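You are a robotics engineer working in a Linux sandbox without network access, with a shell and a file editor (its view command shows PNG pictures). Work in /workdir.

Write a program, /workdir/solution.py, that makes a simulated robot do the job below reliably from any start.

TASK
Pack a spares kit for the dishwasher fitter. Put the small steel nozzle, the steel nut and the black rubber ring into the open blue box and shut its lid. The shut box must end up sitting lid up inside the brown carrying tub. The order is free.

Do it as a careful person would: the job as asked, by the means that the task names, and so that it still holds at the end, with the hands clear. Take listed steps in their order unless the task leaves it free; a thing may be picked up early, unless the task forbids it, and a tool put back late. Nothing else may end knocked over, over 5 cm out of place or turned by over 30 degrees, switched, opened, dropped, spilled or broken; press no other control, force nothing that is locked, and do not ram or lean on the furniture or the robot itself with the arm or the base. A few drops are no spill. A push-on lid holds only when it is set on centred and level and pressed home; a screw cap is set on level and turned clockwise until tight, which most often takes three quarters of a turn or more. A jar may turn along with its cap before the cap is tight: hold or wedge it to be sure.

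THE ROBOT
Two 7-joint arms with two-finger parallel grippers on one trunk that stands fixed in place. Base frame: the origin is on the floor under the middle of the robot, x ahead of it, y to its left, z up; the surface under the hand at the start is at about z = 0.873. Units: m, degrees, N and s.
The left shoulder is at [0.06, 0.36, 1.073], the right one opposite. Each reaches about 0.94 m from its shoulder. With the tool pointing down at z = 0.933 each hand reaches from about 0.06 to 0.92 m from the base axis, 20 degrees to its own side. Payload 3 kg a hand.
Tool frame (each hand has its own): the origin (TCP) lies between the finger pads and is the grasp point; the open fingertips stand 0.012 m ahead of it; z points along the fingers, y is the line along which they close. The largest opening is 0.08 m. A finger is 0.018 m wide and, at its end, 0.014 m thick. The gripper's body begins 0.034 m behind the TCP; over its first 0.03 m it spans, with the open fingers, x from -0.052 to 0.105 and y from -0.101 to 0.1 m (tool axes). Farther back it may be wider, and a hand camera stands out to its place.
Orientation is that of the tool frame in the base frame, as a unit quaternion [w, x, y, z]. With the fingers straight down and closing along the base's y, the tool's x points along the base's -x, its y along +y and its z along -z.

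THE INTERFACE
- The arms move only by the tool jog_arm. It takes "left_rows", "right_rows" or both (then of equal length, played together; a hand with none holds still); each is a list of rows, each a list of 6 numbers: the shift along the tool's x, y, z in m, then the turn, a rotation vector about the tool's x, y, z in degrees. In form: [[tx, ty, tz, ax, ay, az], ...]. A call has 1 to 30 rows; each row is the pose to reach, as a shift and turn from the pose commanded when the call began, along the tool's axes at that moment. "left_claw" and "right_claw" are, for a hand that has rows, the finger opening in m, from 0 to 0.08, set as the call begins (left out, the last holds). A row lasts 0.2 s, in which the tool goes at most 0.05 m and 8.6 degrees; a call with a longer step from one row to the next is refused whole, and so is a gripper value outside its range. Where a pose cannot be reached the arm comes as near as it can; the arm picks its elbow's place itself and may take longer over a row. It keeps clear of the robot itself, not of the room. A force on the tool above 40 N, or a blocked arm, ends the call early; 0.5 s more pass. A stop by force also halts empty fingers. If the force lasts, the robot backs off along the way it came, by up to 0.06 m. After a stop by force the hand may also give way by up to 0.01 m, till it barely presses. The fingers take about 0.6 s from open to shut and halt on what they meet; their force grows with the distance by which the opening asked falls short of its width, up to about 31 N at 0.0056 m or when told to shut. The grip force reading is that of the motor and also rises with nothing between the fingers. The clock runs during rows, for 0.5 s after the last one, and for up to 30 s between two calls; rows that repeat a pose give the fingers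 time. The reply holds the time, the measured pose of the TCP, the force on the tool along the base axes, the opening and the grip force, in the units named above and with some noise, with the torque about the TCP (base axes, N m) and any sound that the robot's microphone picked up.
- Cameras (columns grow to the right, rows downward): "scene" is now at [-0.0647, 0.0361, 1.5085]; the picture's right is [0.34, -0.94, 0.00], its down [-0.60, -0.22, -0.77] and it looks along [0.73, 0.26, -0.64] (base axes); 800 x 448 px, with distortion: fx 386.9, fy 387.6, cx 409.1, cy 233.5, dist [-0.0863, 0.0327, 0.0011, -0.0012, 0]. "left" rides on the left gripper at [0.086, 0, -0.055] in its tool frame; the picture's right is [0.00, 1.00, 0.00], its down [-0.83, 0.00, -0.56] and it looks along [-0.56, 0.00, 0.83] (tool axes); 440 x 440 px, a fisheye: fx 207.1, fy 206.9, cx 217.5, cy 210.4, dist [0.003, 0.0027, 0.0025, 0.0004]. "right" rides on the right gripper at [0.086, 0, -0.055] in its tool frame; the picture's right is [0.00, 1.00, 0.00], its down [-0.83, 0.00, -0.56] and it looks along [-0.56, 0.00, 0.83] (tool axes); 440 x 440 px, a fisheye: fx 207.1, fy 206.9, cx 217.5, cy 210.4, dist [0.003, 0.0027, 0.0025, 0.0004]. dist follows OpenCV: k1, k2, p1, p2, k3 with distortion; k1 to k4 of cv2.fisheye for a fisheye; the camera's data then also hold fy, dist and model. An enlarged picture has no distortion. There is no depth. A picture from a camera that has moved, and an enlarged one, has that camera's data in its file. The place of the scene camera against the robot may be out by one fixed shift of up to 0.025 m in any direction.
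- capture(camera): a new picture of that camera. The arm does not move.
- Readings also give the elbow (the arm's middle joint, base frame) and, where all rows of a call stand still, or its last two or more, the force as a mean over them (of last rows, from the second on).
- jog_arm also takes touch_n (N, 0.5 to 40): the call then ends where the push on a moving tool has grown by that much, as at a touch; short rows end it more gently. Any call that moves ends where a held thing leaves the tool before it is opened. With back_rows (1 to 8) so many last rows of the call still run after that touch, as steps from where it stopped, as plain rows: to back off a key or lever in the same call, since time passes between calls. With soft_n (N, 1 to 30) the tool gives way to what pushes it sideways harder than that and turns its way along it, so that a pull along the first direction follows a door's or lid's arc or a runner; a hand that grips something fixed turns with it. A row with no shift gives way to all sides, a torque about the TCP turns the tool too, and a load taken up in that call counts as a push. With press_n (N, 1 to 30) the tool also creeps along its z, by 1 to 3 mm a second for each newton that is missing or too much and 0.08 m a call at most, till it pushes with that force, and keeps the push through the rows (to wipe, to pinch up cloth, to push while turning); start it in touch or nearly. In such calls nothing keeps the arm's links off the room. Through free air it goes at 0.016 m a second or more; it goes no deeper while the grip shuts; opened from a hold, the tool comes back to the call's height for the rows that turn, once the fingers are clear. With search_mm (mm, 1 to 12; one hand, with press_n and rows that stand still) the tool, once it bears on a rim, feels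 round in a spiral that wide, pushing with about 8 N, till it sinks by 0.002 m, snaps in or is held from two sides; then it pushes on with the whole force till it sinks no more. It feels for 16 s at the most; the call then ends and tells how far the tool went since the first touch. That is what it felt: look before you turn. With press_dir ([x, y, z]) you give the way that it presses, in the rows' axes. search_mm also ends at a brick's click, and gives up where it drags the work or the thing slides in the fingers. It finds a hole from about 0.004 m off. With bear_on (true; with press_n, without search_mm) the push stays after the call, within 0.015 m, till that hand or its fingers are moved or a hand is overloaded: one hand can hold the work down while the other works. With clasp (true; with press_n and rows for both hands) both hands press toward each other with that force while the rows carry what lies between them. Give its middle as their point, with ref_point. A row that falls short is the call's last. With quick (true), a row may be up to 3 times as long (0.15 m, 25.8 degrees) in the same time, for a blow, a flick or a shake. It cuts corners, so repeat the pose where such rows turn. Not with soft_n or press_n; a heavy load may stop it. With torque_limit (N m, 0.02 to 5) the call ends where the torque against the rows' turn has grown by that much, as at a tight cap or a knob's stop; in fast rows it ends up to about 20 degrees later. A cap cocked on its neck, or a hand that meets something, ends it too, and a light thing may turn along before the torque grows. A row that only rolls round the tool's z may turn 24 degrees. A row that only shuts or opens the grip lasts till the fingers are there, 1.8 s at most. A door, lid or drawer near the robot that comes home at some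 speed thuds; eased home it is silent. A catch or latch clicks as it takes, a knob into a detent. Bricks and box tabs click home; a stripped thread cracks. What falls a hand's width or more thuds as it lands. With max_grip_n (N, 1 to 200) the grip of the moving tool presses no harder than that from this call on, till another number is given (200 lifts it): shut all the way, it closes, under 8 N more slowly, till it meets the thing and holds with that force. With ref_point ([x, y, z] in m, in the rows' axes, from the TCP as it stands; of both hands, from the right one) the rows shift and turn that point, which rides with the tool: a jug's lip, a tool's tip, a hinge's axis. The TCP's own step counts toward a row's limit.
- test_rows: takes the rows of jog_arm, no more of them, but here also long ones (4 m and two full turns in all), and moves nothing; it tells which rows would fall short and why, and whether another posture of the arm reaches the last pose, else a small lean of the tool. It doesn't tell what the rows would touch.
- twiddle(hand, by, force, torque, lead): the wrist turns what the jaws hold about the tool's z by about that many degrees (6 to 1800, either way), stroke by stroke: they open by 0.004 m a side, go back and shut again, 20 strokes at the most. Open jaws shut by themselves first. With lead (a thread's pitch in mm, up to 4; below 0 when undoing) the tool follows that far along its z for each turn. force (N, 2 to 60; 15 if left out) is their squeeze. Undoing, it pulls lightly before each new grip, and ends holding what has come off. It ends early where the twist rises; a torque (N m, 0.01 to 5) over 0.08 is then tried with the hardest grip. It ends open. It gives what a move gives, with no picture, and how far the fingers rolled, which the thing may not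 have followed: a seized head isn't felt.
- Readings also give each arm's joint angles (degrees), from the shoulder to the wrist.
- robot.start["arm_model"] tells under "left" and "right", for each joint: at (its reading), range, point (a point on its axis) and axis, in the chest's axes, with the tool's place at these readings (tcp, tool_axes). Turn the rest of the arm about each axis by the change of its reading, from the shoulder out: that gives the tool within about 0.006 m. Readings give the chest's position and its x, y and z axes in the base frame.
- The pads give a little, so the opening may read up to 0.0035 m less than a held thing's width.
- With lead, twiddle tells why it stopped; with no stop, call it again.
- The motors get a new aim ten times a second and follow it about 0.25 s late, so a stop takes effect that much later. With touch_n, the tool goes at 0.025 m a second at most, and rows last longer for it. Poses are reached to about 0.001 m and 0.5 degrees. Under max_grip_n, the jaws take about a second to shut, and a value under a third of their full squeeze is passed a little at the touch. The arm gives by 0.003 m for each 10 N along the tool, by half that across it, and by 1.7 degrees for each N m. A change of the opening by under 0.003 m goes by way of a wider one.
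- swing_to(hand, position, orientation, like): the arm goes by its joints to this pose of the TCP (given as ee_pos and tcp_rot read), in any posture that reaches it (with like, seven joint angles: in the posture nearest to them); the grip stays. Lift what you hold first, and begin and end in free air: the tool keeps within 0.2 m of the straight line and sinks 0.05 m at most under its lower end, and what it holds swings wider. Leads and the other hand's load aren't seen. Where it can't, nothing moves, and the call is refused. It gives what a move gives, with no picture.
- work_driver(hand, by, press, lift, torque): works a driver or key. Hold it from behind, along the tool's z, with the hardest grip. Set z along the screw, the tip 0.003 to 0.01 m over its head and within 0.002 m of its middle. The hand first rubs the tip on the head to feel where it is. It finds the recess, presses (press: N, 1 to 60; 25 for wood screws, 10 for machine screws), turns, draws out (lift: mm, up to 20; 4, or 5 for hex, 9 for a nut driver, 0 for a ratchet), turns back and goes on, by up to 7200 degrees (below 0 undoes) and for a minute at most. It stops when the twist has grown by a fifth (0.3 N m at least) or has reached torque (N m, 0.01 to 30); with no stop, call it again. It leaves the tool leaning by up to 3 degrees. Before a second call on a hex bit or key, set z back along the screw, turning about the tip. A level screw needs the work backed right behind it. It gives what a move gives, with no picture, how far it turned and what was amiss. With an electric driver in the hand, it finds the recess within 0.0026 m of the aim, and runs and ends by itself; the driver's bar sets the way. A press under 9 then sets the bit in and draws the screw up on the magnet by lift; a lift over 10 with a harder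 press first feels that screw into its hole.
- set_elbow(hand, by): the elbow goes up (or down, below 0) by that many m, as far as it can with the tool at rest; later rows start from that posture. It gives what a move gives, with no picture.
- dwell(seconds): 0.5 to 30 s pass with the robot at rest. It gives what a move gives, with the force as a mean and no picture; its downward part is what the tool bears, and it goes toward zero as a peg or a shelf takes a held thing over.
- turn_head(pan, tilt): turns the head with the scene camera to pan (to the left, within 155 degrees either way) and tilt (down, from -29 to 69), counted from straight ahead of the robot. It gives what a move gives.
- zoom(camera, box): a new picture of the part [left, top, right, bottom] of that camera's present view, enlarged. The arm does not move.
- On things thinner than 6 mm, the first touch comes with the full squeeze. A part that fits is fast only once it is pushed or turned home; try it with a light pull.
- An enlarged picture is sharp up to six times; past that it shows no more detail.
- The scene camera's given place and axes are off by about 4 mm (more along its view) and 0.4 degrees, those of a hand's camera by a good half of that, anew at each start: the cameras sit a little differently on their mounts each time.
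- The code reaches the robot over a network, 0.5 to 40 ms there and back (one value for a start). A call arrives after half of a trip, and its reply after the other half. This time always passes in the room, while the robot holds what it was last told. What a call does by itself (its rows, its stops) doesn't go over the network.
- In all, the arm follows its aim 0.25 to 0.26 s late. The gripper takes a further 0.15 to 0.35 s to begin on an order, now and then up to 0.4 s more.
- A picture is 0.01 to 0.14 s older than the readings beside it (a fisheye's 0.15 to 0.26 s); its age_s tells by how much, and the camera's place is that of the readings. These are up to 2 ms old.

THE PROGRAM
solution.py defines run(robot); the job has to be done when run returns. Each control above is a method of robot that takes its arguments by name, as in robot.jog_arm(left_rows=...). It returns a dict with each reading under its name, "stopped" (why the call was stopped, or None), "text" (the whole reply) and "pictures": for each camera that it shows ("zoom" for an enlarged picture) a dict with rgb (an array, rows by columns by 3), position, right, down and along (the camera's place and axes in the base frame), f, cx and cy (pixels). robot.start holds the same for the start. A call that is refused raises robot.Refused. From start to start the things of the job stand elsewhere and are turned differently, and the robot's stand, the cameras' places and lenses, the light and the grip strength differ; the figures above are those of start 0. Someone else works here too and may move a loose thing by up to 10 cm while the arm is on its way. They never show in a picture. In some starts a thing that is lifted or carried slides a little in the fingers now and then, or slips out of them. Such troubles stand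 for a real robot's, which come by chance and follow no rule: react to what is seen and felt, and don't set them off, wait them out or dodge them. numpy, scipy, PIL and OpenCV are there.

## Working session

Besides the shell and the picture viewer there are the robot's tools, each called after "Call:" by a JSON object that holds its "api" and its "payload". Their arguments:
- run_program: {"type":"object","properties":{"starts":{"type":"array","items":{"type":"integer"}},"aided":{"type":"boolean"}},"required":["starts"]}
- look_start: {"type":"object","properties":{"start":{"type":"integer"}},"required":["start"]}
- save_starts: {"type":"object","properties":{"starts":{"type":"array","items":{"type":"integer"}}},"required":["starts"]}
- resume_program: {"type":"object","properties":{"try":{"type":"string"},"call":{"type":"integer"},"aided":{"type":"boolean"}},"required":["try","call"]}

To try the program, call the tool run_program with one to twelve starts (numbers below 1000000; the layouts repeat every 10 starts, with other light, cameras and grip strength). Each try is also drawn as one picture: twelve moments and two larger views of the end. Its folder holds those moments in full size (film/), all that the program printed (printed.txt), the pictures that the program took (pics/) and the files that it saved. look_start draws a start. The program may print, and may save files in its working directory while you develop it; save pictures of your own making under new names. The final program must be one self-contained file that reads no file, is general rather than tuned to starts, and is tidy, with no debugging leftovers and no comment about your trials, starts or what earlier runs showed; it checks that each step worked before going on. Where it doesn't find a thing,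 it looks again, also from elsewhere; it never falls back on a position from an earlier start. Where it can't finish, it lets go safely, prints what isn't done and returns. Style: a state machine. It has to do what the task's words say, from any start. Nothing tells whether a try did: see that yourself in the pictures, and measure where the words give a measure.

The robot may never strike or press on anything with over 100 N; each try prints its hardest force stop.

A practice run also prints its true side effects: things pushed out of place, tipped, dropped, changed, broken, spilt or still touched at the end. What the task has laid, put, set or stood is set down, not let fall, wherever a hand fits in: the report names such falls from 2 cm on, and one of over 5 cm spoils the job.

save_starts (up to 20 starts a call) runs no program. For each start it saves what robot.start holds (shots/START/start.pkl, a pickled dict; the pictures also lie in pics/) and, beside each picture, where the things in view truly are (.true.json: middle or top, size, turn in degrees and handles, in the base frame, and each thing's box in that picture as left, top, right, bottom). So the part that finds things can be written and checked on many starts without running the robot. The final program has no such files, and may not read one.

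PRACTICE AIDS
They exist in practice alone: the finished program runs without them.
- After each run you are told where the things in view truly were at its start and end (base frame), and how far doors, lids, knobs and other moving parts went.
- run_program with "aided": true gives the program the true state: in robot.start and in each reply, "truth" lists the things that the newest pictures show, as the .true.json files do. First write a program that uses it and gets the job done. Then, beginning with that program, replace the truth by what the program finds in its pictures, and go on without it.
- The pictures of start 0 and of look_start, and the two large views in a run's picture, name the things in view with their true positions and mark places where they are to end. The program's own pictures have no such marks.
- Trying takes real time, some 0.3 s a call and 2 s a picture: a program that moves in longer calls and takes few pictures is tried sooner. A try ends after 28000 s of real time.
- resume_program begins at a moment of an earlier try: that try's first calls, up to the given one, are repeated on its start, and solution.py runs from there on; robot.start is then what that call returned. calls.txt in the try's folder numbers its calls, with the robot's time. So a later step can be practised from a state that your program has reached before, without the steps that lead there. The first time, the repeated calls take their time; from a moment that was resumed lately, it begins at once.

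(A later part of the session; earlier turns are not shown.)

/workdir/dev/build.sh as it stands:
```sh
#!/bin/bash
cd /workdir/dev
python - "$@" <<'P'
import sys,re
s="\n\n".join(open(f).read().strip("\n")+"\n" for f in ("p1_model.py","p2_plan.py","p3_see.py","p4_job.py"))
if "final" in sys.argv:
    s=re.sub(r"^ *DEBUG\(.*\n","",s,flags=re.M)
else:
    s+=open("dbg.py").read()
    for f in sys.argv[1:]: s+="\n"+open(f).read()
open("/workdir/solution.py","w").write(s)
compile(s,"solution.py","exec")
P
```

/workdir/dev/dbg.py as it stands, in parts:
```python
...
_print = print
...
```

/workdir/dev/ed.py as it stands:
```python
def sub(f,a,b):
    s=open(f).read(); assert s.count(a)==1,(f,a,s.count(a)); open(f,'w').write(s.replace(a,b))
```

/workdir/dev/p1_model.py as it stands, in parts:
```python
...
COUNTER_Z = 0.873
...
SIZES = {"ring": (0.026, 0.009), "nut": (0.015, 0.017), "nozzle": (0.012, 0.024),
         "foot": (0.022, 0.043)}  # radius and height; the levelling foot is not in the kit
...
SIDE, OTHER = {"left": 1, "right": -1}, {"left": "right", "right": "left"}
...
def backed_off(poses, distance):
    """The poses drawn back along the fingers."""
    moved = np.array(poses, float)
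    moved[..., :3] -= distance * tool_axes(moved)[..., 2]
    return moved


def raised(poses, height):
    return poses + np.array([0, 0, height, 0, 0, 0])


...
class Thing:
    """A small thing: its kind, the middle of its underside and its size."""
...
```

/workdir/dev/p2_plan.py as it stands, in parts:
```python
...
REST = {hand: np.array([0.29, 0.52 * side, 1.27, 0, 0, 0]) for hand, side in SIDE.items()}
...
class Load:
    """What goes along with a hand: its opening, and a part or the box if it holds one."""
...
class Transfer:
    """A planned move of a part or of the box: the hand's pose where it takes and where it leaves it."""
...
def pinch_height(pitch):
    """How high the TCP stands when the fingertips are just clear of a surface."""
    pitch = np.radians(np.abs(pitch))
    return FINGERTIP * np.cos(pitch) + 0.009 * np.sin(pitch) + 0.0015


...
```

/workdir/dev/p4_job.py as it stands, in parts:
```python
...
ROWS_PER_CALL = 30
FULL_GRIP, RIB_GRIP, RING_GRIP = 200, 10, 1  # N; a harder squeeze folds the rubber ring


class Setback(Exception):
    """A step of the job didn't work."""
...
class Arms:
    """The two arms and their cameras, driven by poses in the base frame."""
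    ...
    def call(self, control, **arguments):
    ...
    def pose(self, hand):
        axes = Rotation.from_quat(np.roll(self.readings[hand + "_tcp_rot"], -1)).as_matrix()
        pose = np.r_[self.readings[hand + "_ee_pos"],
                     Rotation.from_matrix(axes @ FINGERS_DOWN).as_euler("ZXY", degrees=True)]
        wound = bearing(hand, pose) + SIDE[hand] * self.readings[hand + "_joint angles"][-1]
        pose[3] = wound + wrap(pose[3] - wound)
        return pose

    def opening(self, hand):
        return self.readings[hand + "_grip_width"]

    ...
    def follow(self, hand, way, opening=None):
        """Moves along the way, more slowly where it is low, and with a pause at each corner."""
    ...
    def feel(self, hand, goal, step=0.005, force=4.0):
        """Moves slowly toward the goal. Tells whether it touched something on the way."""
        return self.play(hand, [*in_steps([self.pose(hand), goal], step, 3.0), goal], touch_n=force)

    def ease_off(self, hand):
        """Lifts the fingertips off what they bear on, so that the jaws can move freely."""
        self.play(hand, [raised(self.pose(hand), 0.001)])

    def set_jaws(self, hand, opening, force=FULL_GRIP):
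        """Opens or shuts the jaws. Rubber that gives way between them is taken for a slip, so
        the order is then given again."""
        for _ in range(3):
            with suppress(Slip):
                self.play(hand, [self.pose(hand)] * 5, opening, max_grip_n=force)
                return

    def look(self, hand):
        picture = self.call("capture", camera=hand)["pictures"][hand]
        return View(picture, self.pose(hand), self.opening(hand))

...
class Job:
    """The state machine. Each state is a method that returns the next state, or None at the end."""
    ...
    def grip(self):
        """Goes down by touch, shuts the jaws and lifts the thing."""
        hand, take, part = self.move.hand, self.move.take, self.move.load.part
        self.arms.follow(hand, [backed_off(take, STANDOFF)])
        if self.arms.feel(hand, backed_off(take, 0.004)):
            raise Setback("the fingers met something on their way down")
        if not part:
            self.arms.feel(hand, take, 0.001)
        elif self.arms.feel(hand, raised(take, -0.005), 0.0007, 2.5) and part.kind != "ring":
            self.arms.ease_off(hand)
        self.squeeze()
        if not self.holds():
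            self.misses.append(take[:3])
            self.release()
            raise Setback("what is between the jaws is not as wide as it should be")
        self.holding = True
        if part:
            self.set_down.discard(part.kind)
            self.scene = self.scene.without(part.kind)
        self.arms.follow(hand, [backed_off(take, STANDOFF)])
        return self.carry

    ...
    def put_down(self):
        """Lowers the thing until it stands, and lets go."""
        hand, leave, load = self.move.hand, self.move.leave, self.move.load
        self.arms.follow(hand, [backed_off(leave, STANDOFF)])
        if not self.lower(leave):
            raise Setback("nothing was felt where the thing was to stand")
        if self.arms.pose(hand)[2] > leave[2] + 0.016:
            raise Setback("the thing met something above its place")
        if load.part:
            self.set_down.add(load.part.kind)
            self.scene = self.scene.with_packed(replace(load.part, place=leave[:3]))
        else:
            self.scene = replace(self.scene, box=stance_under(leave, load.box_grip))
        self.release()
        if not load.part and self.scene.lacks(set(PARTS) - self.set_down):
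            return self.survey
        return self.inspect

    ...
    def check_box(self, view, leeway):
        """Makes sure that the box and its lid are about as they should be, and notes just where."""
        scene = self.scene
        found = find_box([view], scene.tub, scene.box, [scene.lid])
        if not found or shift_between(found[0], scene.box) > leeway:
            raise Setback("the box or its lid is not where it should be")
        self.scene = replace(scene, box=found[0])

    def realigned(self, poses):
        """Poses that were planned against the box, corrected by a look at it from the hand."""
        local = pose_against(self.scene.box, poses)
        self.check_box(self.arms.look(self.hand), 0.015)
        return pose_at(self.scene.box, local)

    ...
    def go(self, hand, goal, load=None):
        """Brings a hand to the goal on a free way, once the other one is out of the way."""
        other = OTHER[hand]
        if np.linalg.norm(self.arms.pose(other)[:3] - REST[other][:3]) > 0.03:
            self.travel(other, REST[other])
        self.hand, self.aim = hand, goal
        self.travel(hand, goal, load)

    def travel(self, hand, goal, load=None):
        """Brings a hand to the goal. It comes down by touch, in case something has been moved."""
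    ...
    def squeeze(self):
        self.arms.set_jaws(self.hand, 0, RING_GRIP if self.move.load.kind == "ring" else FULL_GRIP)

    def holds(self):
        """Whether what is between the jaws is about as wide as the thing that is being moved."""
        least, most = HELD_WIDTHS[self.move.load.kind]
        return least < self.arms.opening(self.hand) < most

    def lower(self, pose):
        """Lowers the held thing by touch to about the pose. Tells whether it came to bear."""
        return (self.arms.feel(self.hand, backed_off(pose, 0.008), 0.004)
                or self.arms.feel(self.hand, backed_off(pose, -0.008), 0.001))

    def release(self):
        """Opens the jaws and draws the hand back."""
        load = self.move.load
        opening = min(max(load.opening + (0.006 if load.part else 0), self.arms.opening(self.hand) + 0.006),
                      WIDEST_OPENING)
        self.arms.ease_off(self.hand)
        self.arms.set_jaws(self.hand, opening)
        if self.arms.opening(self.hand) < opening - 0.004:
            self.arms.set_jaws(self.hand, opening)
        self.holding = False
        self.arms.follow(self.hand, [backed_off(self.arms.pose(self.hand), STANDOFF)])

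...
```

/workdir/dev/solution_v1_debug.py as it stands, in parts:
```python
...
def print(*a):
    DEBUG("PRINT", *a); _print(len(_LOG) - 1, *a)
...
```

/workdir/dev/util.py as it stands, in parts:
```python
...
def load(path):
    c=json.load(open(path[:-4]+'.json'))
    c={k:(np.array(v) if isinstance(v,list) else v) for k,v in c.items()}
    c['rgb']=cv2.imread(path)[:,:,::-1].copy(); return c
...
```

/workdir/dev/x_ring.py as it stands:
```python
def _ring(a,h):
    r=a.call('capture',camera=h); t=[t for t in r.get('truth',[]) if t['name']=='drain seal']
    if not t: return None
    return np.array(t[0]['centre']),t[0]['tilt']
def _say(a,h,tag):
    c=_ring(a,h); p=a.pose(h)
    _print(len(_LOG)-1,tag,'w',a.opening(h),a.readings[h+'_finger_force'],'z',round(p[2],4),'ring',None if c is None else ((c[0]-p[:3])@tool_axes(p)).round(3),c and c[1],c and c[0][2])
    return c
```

```bash
cd /workdir; python - <<'P'
import pickle,numpy as np
np.set_printoptions(precision=3,suppress=True,linewidth=220)
L=pickle.load(open('runs/025_start49/log.pkl','rb'))
last=None
for i,(c,k,r) in enumerate(L):
    if c=='jog_arm' and 'right_rows' in k and (i<125 or 400<i<545):
        print(i,len(k['right_rows']),r['right_ee_pos'],r['right_joint angles'],np.round(r['right_elbow'],2))
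print(L[514][2]['text'][:900])
print(L[0][2]['arm_model']['right'])
P
```

```text
1 10 [0.2904, -0.5191, 1.27] [-3.6, -51.2, -16.8, 129.9, -13.2, 99.8, -16.6] [-0.14 -0.37  1.33]
7 13 [0.4791, -0.1622, 1.2414] [6.2, -17.9, 15.9, 112.0, 4.9, 85.3, 21.0] [ 0.04 -0.34  1.4 ]
9 10 [0.6014, -0.4191, 1.2377] [-5.0, -2.7, -1.2, 97.2, -0.1, 85.5, -6.2] [ 0.13 -0.37  1.39]
11 6 [0.5594, -0.2759, 1.2428] [1.8, -9.6, 7.0, 104.1, 1.2, 85.4, 8.6] [ 0.09 -0.35  1.4 ]
21 9 [0.5436, -0.4498, 1.0975] [-8.4, -10.6, -2.0, 126.6, -0.6, 64.1, 19.8] [ 0.08 -0.37  1.4 ]
22 30 [0.5452, -0.4483, 0.9496] [-8.2, 0.9, -2.2, 137.2, 0.4, 41.8, 19.6] [ 0.15 -0.37  1.39]
23 2 [0.5446, -0.4496, 0.9474] [-8.3, 1.1, -2.2, 137.4, 0.4, 41.5, 18.9] [ 0.14 -0.37  1.39]
26 3 [0.545, -0.4504, 0.9464] [-8.3, 1.2, -2.2, 137.5, -0.3, 41.1, 19.5] [ 0.15 -0.37  1.39]
27 13 [0.5425, -0.4513, 0.8906] [-8.3, 7.8, -2.3, 139.3, 0.2, 32.8, 19.5] [ 0.18 -0.38  1.38]
28 15 [0.5431, -0.4519, 0.8852] [-8.5, 8.7, -2.3, 138.9, 0.7, 32.7, 19.0] [ 0.19 -0.38  1.37]
29 5 [0.5431, -0.4518, 0.8855] [-8.4, 8.7, -2.3, 138.9, 0.7, 32.7, 19.0] [ 0.19 -0.38  1.37]
30 5 [0.5461, -0.4522, 0.9445] [-8.3, 1.7, -2.4, 137.1, 0.1, 41.2, 18.9] [ 0.15 -0.38  1.38]
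31 17 [0.627, -0.2557, 0.9533] [2.8, 13.2, 7.8, 119.9, -2.4, 47.1, 41.8] [ 0.21 -0.34  1.36]
32 2 [0.6294, -0.2563, 0.9514] [2.9, 13.7, 7.7, 119.6, -2.5, 47.0, 42.2] [ 0.21 -0.34  1.36]
34 3 [0.6311, -0.2536, 0.9502] [3.0, 14.0, 7.7, 119.5, -2.6, 46.3, 42.5] [ 0.22 -0.34  1.36]
35 14 [0.6319, -0.2542, 0.8987] [3.5, 19.3, 7.1, 120.3, -3.6, 40.5, 43.5] [ 0.24 -0.34  1.34]
36 18 [0.6322, -0.2547, 0.8897] [3.6, 20.3, 6.9, 120.4, -3.8, 39.4, 43.6] [ 0.24 -0.34  1.34]
37 1 [0.6321, -0.2545, 0.8903] [3.6, 20.3, 6.9, 120.4, -3.7, 39.6, 43.6] [ 0.24 -0.34  1.34]
38 5 [0.6321, -0.2545, 0.8903] [3.6, 20.3, 6.9, 120.4, -3.7, 39.5, 43.6] [ 0.24 -0.34  1.34]
39 5 [0.6328, -0.2531, 0.95] [3.4, 14.4, 7.4, 118.7, -2.5, 47.0, 42.8] [ 0.22 -0.34  1.36]
40 28 [0.6793, -0.1806, 1.24] [3.0, 18.9, 17.4, 69.2, -5.9, 92.8, -70.9] [ 0.23 -0.32  1.35]
43 5 [0.6793, -0.1806, 1.24] [3.0, 18.8, 17.4, 69.2, -5.9, 92.8, -70.9] [ 0.23 -0.32  1.35]
44 15 [0.289, -0.5213, 1.2707] [-26.4, -47.9, -4.9, 130.2, -3.7, 97.7, -30.1] [-0.1  -0.28  1.35]
50 13 [0.4823, -0.1602, 1.2379] [-22.0, -22.2, 38.4, 111.6, 13.8, 86.3, 13.5] [ 0.03 -0.29  1.39]
52 10 [0.5996, -0.4185, 1.2415] [-30.4, -3.2, 23.4, 96.8, 1.3, 86.2, -7.1] [ 0.13 -0.37  1.39]
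54 9 [0.5597, -0.1809, 1.2388] [-17.8, -6.5, 35.1, 99.9, 3.6, 85.4, 16.6] [ 0.1  -0.32  1.4 ]
62 15 [0.6182, -0.4639, 1.2414] [-25.2, 1.5, 14.9, 91.7, -0.5, 86.5, -99.7] [ 0.15 -0.38  1.38]
68 14 [0.6188, 0.0103, 1.2395] [9.1, 29.2, 38.9, 58.5, -18.1, 97.5, -48.4] [ 0.26 -0.28  1.32]
74 15 [0.502, -0.4673, 1.24] [-29.9, -19.2, 13.5, 113.5, 4.4, 85.2, -17.4] [ 0.05 -0.33  1.4 ]
79 8 [0.7406, -0.4637, 1.2381] [-18.2, 32.8, 17.6, 47.9, -9.7, 100.5, -5.4] [ 0.29 -0.41  1.3 ]
82 14 [0.2874, -0.519, 1.2713] [-36.1, -48.2, 0.7, 130.5, 0.5, 97.6, -35.5] [-0.09 -0.25  1.34]
97 15 [0.7398, -0.3689, 1.2398] [-9.9, 29.2, 15.1, 53.3, -6.9, 98.4, -87.8] [ 0.28 -0.38  1.31]
100 7 [0.6798, -0.1803, 1.2398] [1.0, 19.1, 20.0, 69.2, -6.5, 92.7, -70.3] [ 0.24 -0.33  1.34]
103 5 [0.6797, -0.0828, 1.2403] [11.1, 29.3, 21.6, 54.0, -10.6, 98.3, -61.4] [ 0.27 -0.29  1.31]
106 15 [0.6215, -0.4662, 1.2394] [-12.2, 2.3, 1.5, 91.0, -0.1, 86.6, -11.0] [ 0.15 -0.38  1.38]
109 17 [0.4754, -0.187, 1.1005] [6.7, -18.8, 14.6, 133.7, 5.4, 64.6, -71.5] [ 0.03 -0.34  1.4 ]
110 30 [0.4758, -0.1859, 0.9505] [6.8, -5.9, 16.1, 145.1, 2.4, 40.8, -69.0] [ 0.1  -0.33  1.4 ]
111 2 [0.476, -0.1857, 0.9466] [6.8, -5.4, 16.1, 145.2, 2.2, 40.1, -68.9] [ 0.11 -0.33  1.4 ]
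114 3 [0.4739, -0.1838, 0.9457] [7.0, -5.5, 16.3, 145.5, 2.3, 39.9, -68.6] [ 0.11 -0.33  1.4 ]
115 13 [0.4741, -0.1825, 0.9013] [6.8, 0.9, 16.3, 146.6, -0.6, 32.7, -66.4] [ 0.14 -0.33  1.39]
116 13 [0.4731, -0.1842, 0.9611] [7.3, -7.5, 15.9, 144.9, 2.9, 42.5, -69.1] [ 0.09 -0.33  1.4 ]
117 24 [0.29, -0.521, 1.2687] [-26.2, -48.0, -5.1, 130.6, -3.4, 97.2, -30.4] [-0.11 -0.29  1.34]
118 5 [0.2899, -0.5211, 1.2686] [-26.4, -48.0, -5.1, 130.6, -3.4, 97.2, -30.0] [-0.11 -0.29  1.34]
124 13 [0.4781, -0.1579, 1.2393] [-20.5, -22.6, 37.5, 112.0, 13.6, 86.4, 13.9] [ 0.02 -0.29  1.39]
404 15 [0.561, 0.0112, 1.2387] [36.8, 13.1, -0.3, 76.7, 0.0, 90.2, 36.6] [ 0.18 -0.27  1.36]
407 11 [0.4768, -0.1858, 1.0975] [28.3, -17.6, -5.3, 133.6, -1.6, 64.2, 54.2] [ 0.05 -0.38  1.4 ]
408 30 [0.4761, -0.1859, 0.9512] [27.6, -5.8, -4.9, 145.2, -0.7, 40.5, 52.8] [ 0.11 -0.34  1.39]
409 2 [0.477, -0.184, 0.9471] [27.6, -5.1, -4.6, 145.0, -1.3, 40.1, 54.1] [ 0.11 -0.34  1.39]
412 3 [0.4761, -0.1868, 0.9465] [27.5, -5.3, -4.9, 145.5, -0.6, 39.7, 53.2] [ 0.11 -0.34  1.4 ]
413 13 [0.4763, -0.1868, 0.9005] [27.2, 0.9, -4.6, 146.7, 0.3, 32.3, 52.0] [ 0.14 -0.33  1.39]
414 13 [0.4763, -0.1875, 0.9611] [26.8, -7.1, -4.3, 144.8, -0.7, 42.3, 52.6] [ 0.1  -0.35  1.4 ]
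415 22 [0.2896, -0.5152, 1.2705] [19.0, -58.5, -26.0, 128.9, -23.0, 105.7, -1.4] [-0.15 -0.47  1.3 ]
416 5 [0.2896, -0.5153, 1.2705] [19.0, -58.5, -26.0, 128.9, -23.0, 105.7, -1.4] [-0.15 -0.47  1.3 ]
422 13 [0.48, -0.1621, 1.2402] [32.1, -17.2, -5.8, 112.3, -1.6, 84.7, 26.7] [ 0.05 -0.38  1.4 ]
424 10 [0.6013, -0.4211, 1.2421] [18.6, -2.9, -24.2, 96.4, -1.3, 86.2, -5.6] [ 0.12 -0.37  1.39]
426 9 [0.5585, -0.179, 1.2407] [28.7, -5.3, -8.2, 99.6, -0.8, 85.6, 20.5] [ 0.11 -0.35  1.4 ]
434 15 [0.6185, -0.4668, 1.2371] [15.1, 2.1, -26.5, 91.7, 0.9, 86.6, -101.2] [ 0.15 -0.37  1.39]
440 14 [0.6177, 0.011, 1.2413] [41.1, 25.8, -11.5, 58.0, 5.1, 96.9, -58.4] [ 0.23 -0.23  1.32]
446 15 [0.5055, -0.4637, 1.2369] [21.7, -21.3, -28.5, 113.5, -9.7, 85.5, -4.6] [ 0.03 -0.42  1.39]
451 8 [0.7399, -0.4651, 1.2419] [7.6, 34.3, -31.1, 47.6, 17.4, 101.4, -15.6] [ 0.3  -0.37  1.29]
454 14 [0.2896, -0.5193, 1.2676] [12.2, -56.0, -23.9, 129.6, -20.6, 103.3, -6.2] [-0.15 -0.44  1.31]
466 15 [0.5002, -0.2752, 1.2445] [53.4, -25.0, -33.5, 114.0, -13.3, 87.0, -66.9] [ 0.05 -0.44  1.39]
469 9 [0.7374, -0.3674, 1.2408] [25.0, 33.8, -45.4, 53.2, 23.6, 100.7, -100.6] [ 0.29 -0.32  1.3 ]
472 15 [0.741, -0.182, 1.1693] [47.1, 41.0, -57.0, 60.1, 33.4, 93.9, 0.4] [ 0.28 -0.23  1.28]
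475 15 [0.5006, -0.275, 1.2389] [77.1, -35.1, -48.4, 113.7, -25.7, 91.1, -56.1] [ 0.09 -0.51  1.36]
478 15 [0.5589, 0.011, 1.2386] [76.5, 17.4, -49.3, 77.4, 13.2, 90.8, 28.5] [ 0.16 -0.23  1.36]
481 13 [0.477, -0.1851, 1.0994] [71.0, -24.8, -43.4, 132.7, -18.4, 67.2, 98.0] [ 0.09 -0.45  1.38]
482 30 [0.478, -0.1828, 0.9533] [76.0, -9.0, -53.5, 144.1, -11.1, 42.0, 91.4] [ 0.12 -0.38  1.39]
483 2 [0.4772, -0.1842, 0.9459] [76.1, -8.4, -54.0, 145.2, -10.3, 39.8, 90.0] [ 0.12 -0.37  1.39]
486 3 [0.476, -0.1877, 0.9459] [75.8, -8.8, -54.1, 145.3, -10.5, 40.4, 89.8] [ 0.13 -0.38  1.39]
487 13 [0.4758, -0.1867, 0.9005] [77.3, 1.6, -54.4, 146.6, 2.1, 32.7, 81.4] [ 0.14 -0.32  1.39]
488 13 [0.477, -0.1875, 0.9613] [73.1, -10.7, -51.0, 144.2, -12.3, 43.4, 91.8] [ 0.12 -0.39  1.39]
489 22 [0.2885, -0.5208, 1.2676] [56.1, -78.5, -31.8, 125.5, -38.6, 123.9, 24.9] [-0.07 -0.63  1.2 ]
490 5 [0.2886, -0.5207, 1.2675] [56.1, -78.5, -31.8, 125.5, -38.6, 123.9, 25.0] [-0.07 -0.63  1.2 ]
496 13 [0.4772, -0.1605, 1.2379] [88.0, -29.4, -48.0, 111.8, -21.5, 89.0, 44.4] [ 0.12 -0.47  1.37]
498 10 [0.6023, -0.4182, 1.2409] [90.9, -31.1, -75.5, 94.7, -30.3, 93.6, 15.3] [ 0.14 -0.5   1.36]
500 9 [0.5608, -0.1818, 1.2398] [100.5, -20.0, -68.7, 99.4, -18.4, 87.8, 34.0] [ 0.15 -0.43  1.38]
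508 15 [0.6204, -0.4635, 1.2417] [101.8, -49.0, -73.2, 86.8, -48.3, 105.1, -69.7] [ 0.18 -0.56  1.3 ]
514 14 [0.6207, -0.0297, 1.2403] [163.9, -46.9, -91.5, 63.9, -49.7, 106.6, -36.9] [ 0.31 -0.34  1.29]
515 5 [0.6207, -0.0301, 1.2405] [163.8, -46.9, -91.5, 63.9, -49.7, 106.5, -36.9] [ 0.31 -0.34  1.29]
516 17 [0.2905, -0.5175, 1.2696] [56.8, -78.1, -31.7, 125.0, -38.3, 124.1, 25.5] [-0.06 -0.63  1.21]
522 13 [0.4805, -0.1615, 1.237] [89.0, -29.6, -49.0, 111.5, -22.0, 89.0, 44.4] [ 0.12 -0.47  1.38]
524 10 [0.5985, -0.4212, 1.2405] [89.8, -32.6, -73.9, 95.6, -31.4, 93.8, 16.4] [ 0.14 -0.51  1.35]
526 9 [0.5613, -0.1791, 1.2407] [103.7, -20.8, -70.7, 98.4, -19.4, 88.8, 34.7] [ 0.16 -0.43  1.38]
534 15 [0.6175, -0.4657, 1.2401] [100.6, -50.1, -72.0, 88.2, -49.0, 104.7, -68.8] [ 0.18 -0.57  1.3 ]
540 14 [0.6228, -0.0339, 1.2422] [163.7, -45.1, -94.0, 63.6, -47.2, 105.6, -38.1] [ 0.3  -0.34  1.29]
541 5 [0.6227, -0.0343, 1.2421] [163.6, -45.1, -93.9, 63.8, -47.1, 105.5, -38.1] [ 0.3  -0.34  1.29]
542 17 [0.2896, -0.519, 1.2672] [54.1, -76.9, -32.1, 125.7, -37.7, 122.6, 23.5] [-0.07 -0.62  1.21]
t: 915.2
left_ee_pos: [0.292, 0.5232, 1.2694]
left_tcp_rot: [0.0, 0.003, 1.0, 0.001]
left_contact_force: [-0.8, 0.2, 0.2]
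left_torque: [-0.05, 0.01, 0.0]
left_grip_width: 0.0802
left_finger_force: 0.0
left_joint angles: [70.1, -85.5, -29.7, 122.8, -42.8, 133.3, 34.8]
left_elbow: [-0.0081, 0.6636, 1.1688]
right_ee_pos: [0.6207, -0.0297, 1.2403]
right_tcp_rot: [0.001, 0.708, -0.707, 0.001]
right_contact_force: [-0.2, 0.5, -0.4]
right_torque: [0.01, 0.0, 0.0]
right_grip_width: 0.0348
right_finger_force: 20.6
right_joint angles: [163.9, -46.9, -91.5, 63.9, -49.7, 106.6, -36.9]
right_elbow: [0.3087, -0.3443, 1.287]
right hand out of reach, approached as far as the arm can: row 12 (row 12: joint 1 at its end (1 is at the shoulder); short by 0.04 m and 0.0 degrees)
right joints allow a turn about the tool's z of: [150.0, -170.0]
chest position: [0.0002, -0.0001, 1.073]
chest axes: [[1.0, 0.0002
{'at': [5.36, -31.93, 4.98, 126.76, 2.64, 85.08, 9.37], 'range': [[-164.0, 164.0], [-99.0, 99.0], [-164.0, 164.0], [6.0, 174.0], [-164.0, 164.0], [-33.0, 179.0], [-209.0, 119.0]], 'point': [[0.06, -0.36, 0.0], [0.06, -0.36, 0.0], [-0.1064, -0.3756, 0.2682], [-0.0376, -0.362, 0.3116], [0.3462, -0.2948, 0.3608], [0.3462, -0.2948, 0.3608], [0.433, -0.2805, 0.2538]], 'axis': [[0.0, 0.0, 1.0], [-0.0934, 0.9956, 0.0], [-0.5266, -0.0494, 0.8487], [-0.1664, 0.985, -0.046], [0.983, 0.1621, -0.0857], [-0.1627, 0.9867, 0.0], [0.0, 0.0, -1.0]], 'slides': [False, False, False, False, False, False, False], 'tcp': [0.433, -0.2805, 0.1538], 'tool_axes': [[-1.0, 0.0, 0.0], [0.0, 1.0, 0.0], [0.0, 0.0, -1.0]]}
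```

```bash
cd /workdir/dev; cat > x4.py <<'P'
def _run(robot):
    a=Arms(robot)
    for h in SIDE:
        for _ in range(3):
            _print(h,a.readings['t'],a.pose(h).round(3),a.readings[h+'_joint angles'],a.readings[h+'_elbow'])
            try: r=a.call('set_elbow',hand=h,by=0.3); _print(r['stopped'],r['text'][-200:])
            except Setback as e: _print(e)
P
./build.sh x4.py
```

```text
(no output)
```

Call:
{"api": "resume_program", "payload": {"try": "025_start49", "call": 490}}

```text
start 49: the program ran to its end; ended at 881 s after 6 calls; force stops 0; side effects: seal is still touched; picture: runs/031_start49/film.png
truly, at the start (base frame, m): rinse nozzle middle [0.468, -0.004, 0.885], turned -125.0 degrees; lunch box middle [0.668, -0.237, 0.894], turned -145.0 degrees; wash arm nut middle [0.474, -0.185, 0.881], turned 169.0 degrees; drain seal middle [0.543, -0.45, 0.876], turned -25.0 degrees; clearing tub middle [0.537, 0.293, 0.938], turned -89.0 degrees; lunch box lid middle [0.733, -0.328, 0.983], turned to 105.0 degrees (shut 0.0, open 105.0)
truly, at the end (base frame, m): rinse nozzle middle [0.468, -0.004, 0.885], turned -125.0 degrees; lunch box middle [0.668, -0.237, 0.894], turned -145.0 degrees; wash arm nut middle [0.475, -0.183, 0.881], turned 169.0 degrees; drain seal middle [0.289, -0.524, 1.26], turned 0.0 degrees; clearing tub middle [0.537, 0.293, 0.938], turned -89.0 degrees; lunch box lid middle [0.733, -0.328, 0.983], turned to 105.0 degrees (shut 0.0, open 105.0)
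truly, parts that move: lunch box lid turns from 0 (shut) to 105 (open) degrees: 105 at the start, 105 to 105 on the way, 105 at the end
left 872.8 [0.292 0.518 1.269 0.115 0.    0.   ] [61.4, -80.5, -31.4, 124.5, -40.1, 126.9, 29.0] [-0.0474, 0.6442, 1.1925]
None -38.4, 123.6, 24.1]
right_elbow: [-0.0708, -0.6276, 1.2072]
chest position: [0.0002, -0.0003, 1.073]
chest axes: [[1.0, 0.0, 0.0], [0.0, 1.0, 0.0001], [0.0, -0.0001, 1.0]]
head pan, tilt: [10.3, 49.1]
left 875.1 [0.293 0.518 1.268 0.115 0.    0.   ] [-12.2, -49.4, -12.3, 130.4, -9.4, 98.2, -21.5] [-0.1274, 0.3384, 1.3387]
None -38.3, 123.6, 24.2]
right_elbow: [-0.0708, -0.6276, 1.2072]
chest position: [0.0002, -0.0002, 1.073]
chest axes: [[1.0, 0.0, 0.0], [0.0, 1.0, 0.0001], [0.0, -0.0001, 1.0]]
head pan, tilt: [10.3, 49.1]
left 876.1 [0.293 0.518 1.269 0.115 0.    0.   ] [-23.8, -48.1, -5.9, 130.6, -4.4, 97.2, -28.2] [-0.1063, 0.2966, 1.3446]
None 125.4, -38.3, 123.6, 24.2]
right_elbow: [-0.0708, -0.6276, 1.2072]
chest position: [0.0001, -0.0001, 1.073]
chest axes: [[1.0, 0.0, 0.0], [0.0, 1.0, 0.0], [0.0, 0.0, 1.0]]
head pan, tilt: [10.3, 49.1]
right 876.9 [ 0.289 -0.521  1.268  0.115 -0.    -0.115] [55.4, -77.8, -31.9, 125.4, -38.3, 123.6, 24.2] [-0.0708, -0.6276, 1.2072]
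None out of reach, approached as far as the arm can: row 1
chest position: [0.0002, 0.0001, 1.073]
chest axes: [[1.0, 0.0, -0.0001], [0.0, 1.0, -0.0001], [0.0001, 0.0001, 1.0]]
head pan, tilt: [10.3, 49.1]
right 879.3 [ 0.289 -0.521  1.268  0.115 -0.    -0.115] [-22.5, -48.4, -7.1, 130.7, -5.3, 97.4, -28.1] [-0.1136, -0.2994, 1.3431]
None ]
right hand out of reach, approached as far as the arm can: row 1
chest position: [0.0001, -0.0001, 1.073]
chest axes: [[1.0, 0.0, 0.0], [0.0, 1.0, 0.0], [0.0, 0.0, 1.0]]
head pan, tilt: [10.3, 49.1]
right 880.1 [ 0.289 -0.521  1.268  0.115 -0.    -0.115] [-22.5, -48.5, -7.1, 130.7, -5.3, 97.4, -28.0] [-0.111, -0.2971, 1.3445]
None ]
right hand out of reach, approached as far as the arm can: row 1
chest position: [0.0001, -0.0001, 1.073]
chest axes: [[1.0, 0.0, 0.0], [0.0, 1.0, 0.0], [0.0, 0.0, 1.0]]
head pan, tilt: [10.3, 49.1]
cpu 0 pics 0
```

```bash
cd /workdir; grep -n "^box\|PRINT\|^move" runs/025_start46/trace.txt | cut -c1-200; grep -B8 "PRINT carry" runs/025_start46/trace.txt | cut -c1-200; echo; grep -n "^box\|PRINT\|^move" runs/024_start22/trace.txt | tail -12 | cut -c1-200;  grep -B12 "PRINT inspect" runs/024_start22/trace.txt | cut -c1-200; cat dev/logpics.py
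```

```text
13:box 0.040 [0.681 -0.263 0.873 83.3] 105.000 0.310 [0.648 -0.258 0.873 99.2] 0.000
42:move right ring [0.811 -0.416 0.888 15.0 0.000 -12.0] [0.695 -0.225 0.892 148.3 0.000 -12.0] True
60:box 0.042 [0.688 -0.251 0.873 85.7] 105.000
61:PRINT carry: the box or its lid is not where it should be
86:box 0.041 [0.681 -0.264 0.873 83.2] 105.000 0.311 [0.645 -0.259 0.873 96.6] 0.000
109:move right ring [0.806 -0.421 0.888 -45.0 0.000 12.0] [0.708 -0.227 0.892 -31.8 0.000 12.0] True
127:box 0.042 [0.684 -0.263 0.873 83.2] 105.000
138:box 0.027 [0.688 -0.259 0.873 83.6] 105.000
143:move right nut [0.441 -0.191 0.888 15.0 0.000 12.0] [0.704 -0.311 0.892 18.6 0.000 12.0] True
163:box 0.062 [0.687 -0.260 0.873 83.9] 105.000
174:box 0.038 [0.688 -0.258 0.873 83.7] 105.000
179:move right nozzle [0.575 -0.427 0.888 105.0 0.000 -12.0] [0.681 -0.288 0.892 148.7 0.000 -12.0] True
198:box 0.084 [0.688 -0.256 0.873 84.6] 105.000
209:box 0.045 [0.688 -0.259 0.873 83.7] 105.000
214:move right box [0.753 -0.266 0.903 83.7 8.5 0.000] [0.653 0.090 0.908 -3.3 8.5 0.000] None
218:box 0.069 [0.689 -0.258 0.873 84.2] 105.000
239:box 0.046 [0.653 0.153 0.878 -3.3] 105.000
254:box 0.052 [0.651 0.155 0.878 -2.8] 0.000
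268:box 0.051 [0.653 0.154 0.878 -3.3] 0.000
273:PRINT The kit is packed, shut and in the tub.
   34 67.000 r [0.805 -0.418 0.887 14.9 0.089 -11.7] F [0.2, 0.3, 0.0] w 0.070 0.200 stopped in row 9 (right hand): the force on the tool changed by as much as was asked; the commanded  
   35 70.900 r [0.805 -0.418 0.887 14.9 0.202 -11.7] F [0.3, 0.4, 1.4] w 0.038 1.800  
   36 72.500 r [0.794 -0.421 0.947 14.9 0.059 -11.9] F [0.4, -0.1, -0.8] w 0.038 1.000  
STATE carry
   37 78.000 r [0.706 -0.231 0.952 147.9 0.130 -11.7] F [-0.3, 0.4, 0.1] w 0.038 1.300  
   38 78.900 r [0.706 -0.231 0.952 148.4 -0.060 -12.4] F [0.7, 0.2, 0.2] w 0.038 1.000  
   39 capture 
box 0.042 [0.688 -0.251 0.873 85.7] 105.000
PRINT carry: the box or its lid is not where it should be

254:box 0.074 [0.760 0.049 0.873 287.4] 0.000
265:box 0.055 [0.766 0.047 0.873 288.3] 105.000
270:move left box [0.712 0.003 0.903 -71.7 8.5 0.000] [0.706 0.372 0.908 16.0 8.5 0.000] None
274:box 0.059 [0.765 0.054 0.873 286.2] 105.000
295:box 0.553 [0.690 0.357 0.878 376.2] 105.000
296:PRINT inspect: the box or its lid is not where it should be
310:box 0.486 [0.682 0.461 0.878 165.7] 105.000 0.098 [0.678 0.434 0.878 16.5] 0.000
321:box 0.006 [0.673 0.428 0.878 16.3] 0.000
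332:box 0.036 [0.671 0.434 0.878 16.0] 105.000
346:box 0.038 [0.672 0.433 0.878 15.9] 0.000
360:box 0.042 [0.672 0.432 0.878 16.2] 0.000
365:PRINT The kit is packed, shut and in the tub.
   188 392.500 l [0.709 0.363 0.967 15.8 8.1 0.148] F [0.1, -0.7, -2.9] w 0.003 35.500  
STATE put_down
   189 393.600 l [0.709 0.364 0.968 16.3 8.7 -0.082] F [0.5, -0.6, -2.3] w 0.003 34.900  
   190 397.200 l [0.707 0.372 0.916 16.1 8.5 0.303] F [-0.8, 0.8, -3.6] w 0.003 35.300  
   191 399.200 l [0.707 0.372 0.912 16.3 8.5 -0.180] F [-0.8, -0.1, -2.7] w 0.003 34.800 stopped in row 8 (left hand): the force on the tool changed by as much as was asked; the commanded p 
   192 399.900 l [0.707 0.372 0.913 16.3 8.4 -0.163] F [-0.3, -0.3, -3.1] w 0.003 35.000  
   193 401.900 l [0.707 0.372 0.913 16.3 8.6 -0.065] F [0.5, -0.3, -0.2] w 0.030 0.100  
   194 403.400 l [0.709 0.363 0.973 16.3 8.4 -0.163] F [0.2, -0.2, 0.8] w 0.030 0.000  
STATE inspect
   195 409.100 l [0.681 0.370 1.240 -90.2 0.081 0.081] F [1.5, 0.5, -0.2] w 0.030 0.100  {'heard': 'click'}
   196 capture 
box 0.553 [0.690 0.357 0.878 376.2] 105.000
PRINT inspect: the box or its lid is not where it should be
import pickle, sys, numpy as np, cv2
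L=pickle.load(open(f'runs/{sys.argv[1]}/log.pkl','rb')); cols=int(sys.argv[2]); W=int(sys.argv[3])
idx=[int(x) for x in sys.argv[4:]] or range(1,len(L))
ims=[]
for i in idx:
    for nm,c in L[i][2].get('pictures',{}).items():
        im=cv2.resize(c['rgb'],(W,W),interpolation=cv2.INTER_AREA).copy(); cv2.putText(im,str(i),(4,16),0,0.55,(255,0,0),2); ims.append(im)
while len(ims)%cols: ims.append(0*ims[0])
cv2.imwrite('pics/log.png', cv2.cvtColor(np.vstack([np.hstack(ims[i:i+cols]) for i in range(0,len(ims),cols)]),cv2.COLOR_RGB2BGR))
```

```bash
cd /workdir/dev; python - <<'P'
from ed import sub
sub('p4_job.py','''FULL_GRIP, RIB_GRIP, RING_GRIP = 200, 10, 1  # N; a harder squeeze folds the rubber ring
''','''FULL_GRIP, RIB_GRIP, RING_GRIP = 200, 10, 1  # N
NARROWEST_RING = 0.033  # squeezed further, the rubber ring may fold round a fingertip
''')
sub('p4_job.py','''        self.squeeze()
        if not self.holds():
            self.misses.append(take[:3])''','''        self.squeeze()
        for _ in range(4):
            if self.move.load.kind == "ring" and self.holds() and self.arms.opening(hand) < NARROWEST_RING:
                self.arms.set_jaws(hand, 2 * part.radius)
                self.squeeze()
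        if not self.holds():
            self.misses.append(take[:3])''')
sub('p4_job.py','''        if not self.lower(leave):
            raise Setback("nothing was felt where the thing was to stand")
        if self.arms.pose(hand)[2] > leave[2] + 0.016:
            raise Setback("the thing met something above its place")
''','''        self.lower(leave)
        if abs(self.arms.pose(hand)[2] - leave[2] - 0.005) > 0.011:
            raise Setback("the thing didn't come to stand at the height of its place")
''')
sub('p4_job.py','''        """Lowers the held thing by touch to about the pose. Tells whether it came to bear."""
        return (self.arms.feel(self.hand, backed_off(pose, 0.008), 0.004)
                or self.arms.feel(self.hand, backed_off(pose, -0.008), 0.001))
''','''        """Lowers the held thing by touch to about the pose. The box is settled on its whole base,
        so that no jolt tips its lid; the ring is not pressed down at all."""
        hand, kind = self.hand, self.move.load.kind
        if self.arms.feel(hand, backed_off(pose, 0.008), 0.004):
            return
        touched = self.arms.feel(hand, backed_off(pose, 0.001 if kind == "ring" else -0.008), 0.001)
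        if touched and kind == "box":
            self.arms.feel(hand, backed_off(pose, -0.002), 0.001, 8)
''')
sub('p4_job.py','''        self.arms.ease_off(self.hand)
        self.arms.set_jaws(self.hand, opening)
''','''        if load.kind in ("nut", "nozzle"):
            self.arms.ease_off(self.hand)
        self.arms.set_jaws(self.hand, opening)
''')
sub('p4_job.py','''            self.travel(other, REST[other])
''','''            self.travel(other, REST[other])
            self.arms.raise_elbow(other)
''')
sub('p4_job.py','''    def set_jaws(self''','''    def raise_elbow(self, hand):
        """Brings back the posture that the model assumes; the elbow drifts as the hand moves about."""
        self.call("set_elbow", hand=hand, by=0.3)

    def set_jaws(self''')
sub('p4_job.py','self.check_box(self.arms.look(self.hand), 0.015)','self.check_box(self.arms.look(self.hand), 0.02)')
P
grep -n "def put_down" -A20 p4_job.py; grep -n "def release" -A14 p4_job.py
```

```text
273:    def put_down(self):
274-        """Lowers the thing until it stands, and lets go."""
275-        hand, leave, load = self.move.hand, self.move.leave, self.move.load
276-        self.arms.follow(hand, [backed_off(leave, STANDOFF)])
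277-        self.lower(leave)
278-        if abs(self.arms.pose(hand)[2] - leave[2] - 0.005) > 0.011:
279-            raise Setback("the thing didn't come to stand at the height of its place")
280-        if load.part:
281-            self.set_down.add(load.part.kind)
282-            self.scene = self.scene.with_packed(replace(load.part, place=leave[:3]))
283-        else:
284-            self.scene = replace(self.scene, box=stance_under(leave, load.box_grip))
285-        self.release()
286-        if not load.part and self.scene.lacks(set(PARTS) - self.set_down):
287-            return self.survey
288-        return self.inspect
289-
290-    def inspect(self):
291-        """Looks from above whether the box, its lid, what is in it and the tub are as they should be."""
292-        scene = self.scene
293-        floor = to_world(scene.box, list(product(np.linspace(-0.07, 0.07, 5), (-0.035, 0, 0.035), [0.015])))
507:    def release(self):
508-        """Opens the jaws and draws the hand back."""
509-        load = self.move.load
510-        opening = min(max(load.opening + (0.006 if load.part else 0), self.arms.opening(self.hand) + 0.006),
511-                      WIDEST_OPENING)
512-        if load.kind in ("nut", "nozzle"):
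513-            self.arms.ease_off(self.hand)
514-        self.arms.set_jaws(self.hand, opening)
515-        if self.arms.opening(self.hand) < opening - 0.004:
516-            self.arms.set_jaws(self.hand, opening)
517-        self.holding = False
518-        self.arms.follow(self.hand, [backed_off(self.arms.pose(self.hand), STANDOFF)])
519-
520-    def put_back(self):
521-        """Sets a held thing down where it was taken, or failing that right under the hand."""
```

```bash
cd /workdir/dev; python - <<'P'
from ed import sub
sub('p4_job.py','''        self.squeeze()
        for _ in range(4):
            if self.move.load.kind == "ring" and self.holds() and self.arms.opening(hand) < NARROWEST_RING:
                self.arms.set_jaws(hand, 2 * part.radius)
                self.squeeze()
        if not self.holds():''','''        self.pinch()
        if not self.holds():''')
sub('p4_job.py','''    def holds(self):''','''    def pinch(self):
        """Shuts the jaws on the thing, and does so anew if they have overshot on the ring."""
        self.squeeze()
        for _ in range(4):
            if self.move.load.kind == "ring" and self.holds() and self.arms.opening(self.hand) < NARROWEST_RING:
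                self.arms.set_jaws(self.hand, self.move.load.opening)
                self.squeeze()

    def holds(self):''')
sub('p4_job.py','''        if abs(self.arms.pose(hand)[2] - leave[2] - 0.005) > 0.011:''','''        if not -0.006 < self.arms.pose(hand)[2] - leave[2] < 0.016:''')
P
cat x_ring.py > x4.py; cat >> x4.py <<'P'
def _run(robot):
    j=Job(robot); a=j.arms; h=j.hand='right'; rng=np.random.default_rng(2); yaw0=a.pose(h)[3]
    a.follow(h,[raised(a.pose(h),0.04)]); c=_ring(a,h); ws=[]
    sq=j.squeeze
    def squeeze(): sq(); ws.append(round(a.opening(h)*1000,1))
    j.squeeze=squeeze
    for i in range(60):
        pitch=(0,12,-12)[i%3]; ws.clear()
        take=np.r_[c[0][:2]+rng.normal(0,0.0015,2),COUNTER_Z+pinch_height(pitch),yaw0+rng.uniform(-30,30),0,pitch]
        j.move=Transfer(h,take,take,Load(0.052,Thing('ring',c[0],*SIZES['ring'])),0)
        a.follow(h,[backed_off(take,0.04),backed_off(take,0.004)],0.07)
        a.feel(h,raised(take,-0.005),0.0007,2.5); z=a.pose(h)[2]
        j.pinch(); note=''; w1=None
        try:
            a.follow(h,[backed_off(take,0.04)]); w1=a.opening(h)
            j.lower(take)
        except Setback as e: note=str(e)[-70:]
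        w2=a.opening(h); z2=a.pose(h)[2]
        j.release(); c=_ring(a,h)
        _print(len(_LOG)-1,i,pitch,ws,w1,w2,round(z2-z,4),note,c)
        if c is None or c[0][2]>0.89: _print('STUCK'); return
P
./build.sh x4.py
```

```text
(no output)
```

Call:
{"api": "resume_program", "payload": {"try": "025_start49", "call": 27, "aided": true}}

```text
start 49: the program crashed; ended at 381 s after 156 calls; force stops 1, the hardest at 40 N; side effects: none; picture: runs/032_start49/film.png
truly, at the start (base frame, m): rinse nozzle middle [0.468, -0.004, 0.885], turned -125.0 degrees; lunch box middle [0.668, -0.237, 0.894], turned -145.0 degrees; wash arm nut middle [0.474, -0.185, 0.881], turned 169.0 degrees; drain seal middle [0.543, -0.45, 0.876], turned -25.0 degrees; clearing tub middle [0.537, 0.293, 0.938], turned -89.0 degrees; lunch box lid middle [0.733, -0.328, 0.983], turned to 105.0 degrees (shut 0.0, open 105.0)
truly, at the end (base frame, m): rinse nozzle middle [0.468, -0.004, 0.885], turned -125.0 degrees; lunch box middle [0.668, -0.237, 0.894], turned -145.0 degrees; wash arm nut middle [0.474, -0.185, 0.881], turned 169.0 degrees; drain seal middle [0.538, -0.455, 0.877], turned -22.0 degrees; clearing tub middle [0.537, 0.293, 0.938], turned -89.0 degrees; lunch box lid middle [0.733, -0.328, 0.983], turned to 105.0 degrees (shut 0.0, open 105.0); levelling foot middle [0.674, -0.471, 0.894], turned -90.0 degrees
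truly, parts that move: lunch box lid turns from 0 (shut) to 105 (open) degrees: 105 at the start, 105 to 105 on the way, 105 at the end
11 0 0 [33.5] 0.0335 0.0335 0.0036  (array([ 0.543, -0.451,  0.876]), 0)
22 1 12 [32.3, 36.2] 0.0362 0.0362 0.0032  (array([ 0.542, -0.45 ,  0.876]), 0)
31 2 -12 [36.8] 0.0368 0.0368 0.0037  (array([ 0.543, -0.45 ,  0.876]), 0)
40 3 0 [38.1] 0.0381 0.0381 0.0025  (array([ 0.543, -0.45 ,  0.876]), 0)
49 4 12 [34.7] 0.0347 0.0347 0.0014  (array([ 0.541, -0.452,  0.876]), 0)
66 5 -12 [31.1, 32.4, 32.2, 30.9, 35.2] 0.0352 0.0352 0.0012  (array([ 0.54 , -0.451,  0.876]), 0)
75 6 0 [34.8] 0.0348 0.0348 0.0029  (array([ 0.54 , -0.453,  0.876]), 0)
86 7 12 [32.0, 33.0] 0.033 0.033 0.0003  (array([ 0.54 , -0.454,  0.876]), 0)
95 8 -12 [34.9] 0.0349 0.0349 0.0018  (array([ 0.539, -0.453,  0.876]), 0)
104 9 0 [35.0] 0.0351 0.0351 0.0029  (array([ 0.537, -0.456,  0.876]), 0)
119 10 12 [32.2, 31.6, 32.6, 35.1] 0.0351 0.0351 0.002  (array([ 0.539, -0.456,  0.876]), 0)
128 11 -12 [34.8] 0.0348 0.0348 0.0025  (array([ 0.538, -0.455,  0.876]), 0)
137 12 0 [34.0] 0.034 0.034 0.0019  (array([ 0.538, -0.454,  0.876]), 0)
152 13 12 [31.7, 31.5, 30.7, 33.7] 0.0337 0.0337 0.0022  (array([ 0.538, -0.453,  0.876]), 0)
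cpu 1 pics 15
Traceback (most recent call last):
  File "solution.py", line 1665, in run
    try: _run(robot)
         ~~~~^^^^^^^
  File "solution.py", line 1690, in _run
    j.pinch(); note=''; w1=None
    ~~~~~~~^^
  File "solution.py", line 1538, in pinch
    self.arms.set_jaws(self.hand, self.move.load.opening)
    ~~~~~~~~~~~~~~~~~~^^^^^^^^^^^^^^^^^^^^^^^^^^^^^^^^^^^
  File "solution.py", line 1141, in set_jaws
    self.play(hand, [self.pose(hand)] * 5, opening, max_grip_n=force)
    ~~~~~~~~~^^^^^^^^^^^^^^^^^^^^^^^^^^^^^^^^^^^^^^^^^^^^^^^^^^^^^^^^
  File "solution.py", line 1110, in play
    raise (Slip if "left the tool" in stopped else Setback)(stopped)
<run_path>.Setback: stopped in row 1 (right hand): the force on the tool passed its limit at 40 N (the readings are from after the stop); the commanded pose is now the measured one
```

```bash
cd /workdir; tail -12 runs/032_start49/trace.txt | cut -c1-220; sed -n 18,45p runs/032_start49/trace.txt | cut -c1-150
```

```text
   145 359.300 r [0.538 -0.455 0.887 -23.4 0.006 11.8] F [-0.3, -0.2, -0.4] w 0.052 0.100  
   146 362.600 r [0.538 -0.455 0.887 -23.4 0.006 11.8] F [-0.2, 0.6, 1.2] w 0.034 1.200  
   147 363.900 r [0.543 -0.457 0.928 -23.4 0.006 11.8] F [0.1, 0.2, -0.6] w 0.034 1.700  
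   148 366.400 r [0.539 -0.455 0.895 -23.4 0.136 12.3] F [0.2, -0.4, -1.0] w 0.034 1.700  
   149 368.500 r [0.538 -0.453 0.889 -23.4 0.136 12.3] F [0.3, -0.2, -0.7] w 0.034 1.200  
   150 370.400 r [0.538 -0.453 0.889 -23.4 -0.375 12.0] F [-0.3, -0.2, -0.3] w 0.058 0.000  
   151 371.900 r [0.550 -0.458 0.949 -23.4 -0.375 12.0] F [0.6, 0.8, 0.4] w 0.058 0.100  
   152 capture 
   153 374.200 r [0.536 -0.453 0.891 -18.9 0.144 -12.1] F [0.1, -0.1, 0.2] w 0.070 0.100  
   154 376.400 r [0.537 -0.455 0.887 -18.9 0.032 -12.1] F [0.3, 0.0, 0.2] w 0.069 0.000 stopped in row 8 (right hand): the force on the tool changed by as much as was asked; the commanded  
   155 380.300 r [0.537 -0.455 0.888 -18.9 0.144 -12.1] F [-0.5, 0.4, 0.6] w 0.031 2.300  
   156 381.300 r [0.537 -0.455 0.887 -18.9 0.013 -12.0] F [-0.4, 0.7, -0.2] w 0.052 0.000 stopped in row 1 (right hand): the force on the tool passed its limit at 40 N (the readings are from 
   18 90.900 r [0.541 -0.450 0.896 -16.7 -0.008 12.0] F [0.2, 0.2, -0.7] w 0.036 0.700  
   19 93.200 r [0.539 -0.449 0.890 -16.7 -0.008 12.0] F [0.3, 0.1, 0.0] w 0.036 0.900  
   20 95.100 r [0.539 -0.449 0.890 -16.2 0.041 11.9] F [-0.9, -0.6, 0.3] w 0.058 0.000  
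   21 96.600 r [0.550 -0.455 0.948 -16.2 0.041 11.9] F [-0.4, -0.6, -0.3] w 0.058 0.000  
   22 capture 
   23 99.300 r [0.541 -0.445 0.893 -44.0 -0.431 -11.8] F [0.5, -0.1, -0.2] w 0.070 0.100  
   24 102.200 r [0.542 -0.448 0.887 -43.9 0.057 -12.1] F [-0.8, -0.3, 0.8] w 0.070 0.100 stopped in row 12 (right hand): the force on the tool changed
   25 106.100 r [0.542 -0.448 0.887 -44.0 -0.049 -12.2] F [-0.2, -0.3, 0.1] w 0.037 2.000  
   26 107.400 r [0.536 -0.443 0.926 -43.4 0.385 -11.8] F [1.0, 1.2, -0.9] w 0.037 1.500  
   27 109.700 r [0.540 -0.448 0.895 -43.8 -0.044 -11.9] F [-0.9, 0.3, -0.2] w 0.037 2.100  
   28 111.800 r [0.541 -0.448 0.891 -43.8 -0.044 -11.9] F [-0.6, 1.3, 0.0] w 0.037 1.900  
   29 113.500 r [0.542 -0.449 0.890 -43.8 -0.044 -11.9] F [0.6, -0.7, -0.2] w 0.058 0.200  
   30 115.000 r [0.532 -0.440 0.950 -43.8 -0.044 -11.9] F [-0.2, 0.0, -0.2] w 0.058 0.000  
   31 capture 
   32 117.100 r [0.543 -0.449 0.889 -51.4 -0.256 0.004] F [0.1, 0.2, -0.5] w 0.070 0.000  
   33 119.400 r [0.543 -0.449 0.885 -51.4 -0.256 0.004] F [-0.7, -0.4, 0.2] w 0.070 0.000 stopped in row 9 (right hand): the force on the tool changed
   34 123.100 r [0.542 -0.449 0.886 -51.4 0.099 -0.206] F [-0.4, -0.3, 0.2] w 0.038 1.100  
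   35 124.400 r [0.543 -0.449 0.927 -51.4 0.099 -0.206] F [-0.2, -0.3, -1.0] w 0.038 1.300  
   36 126.900 r [0.541 -0.448 0.893 -51.1 -0.256 0.005] F [-0.1, 0.5, 1.2] w 0.038 1.600  
   37 129.000 r [0.542 -0.449 0.888 -51.1 0.059 0.409] F [-1.6, -0.4, 0.5] w 0.038 1.900  
   38 130.700 r [0.542 -0.449 0.888 -51.1 0.059 0.409] F [0.4, -0.1, 0.3] w 0.058 0.200  
   39 132.200 r [0.543 -0.449 0.948 -51.1 0.211 0.355] F [-0.4, 0.6, 0.4] w 0.058 0.000  
   40 capture 
   41 134.300 r [0.543 -0.451 0.891 -34.9 -0.044 12.0] F [0.2, 0.2, 0.4] w 0.070 0.000  
   42 136.800 r [0.542 -0.452 0.887 -35.0 -0.021 11.9] F [0.1, 0.0, 1.2] w 0.070 0.000 stopped in row 10 (right hand): the force on the tool changed b
   43 140.900 r [0.543 -0.452 0.887 -34.9 -0.010 11.9] F [0.0, -0.5, 0.1] w 0.035 2.700  
   44 142.200 r [0.549 -0.458 0.927 -35.0 -0.021 11.9] F [0.5, 0.0, -0.6] w 0.035 2.000  
   45 144.700 r [0.544 -0.450 0.896 -34.9 -0.044 12.0] F [-0.5, -0.3, -0.6] w 0.035 2.500  
```

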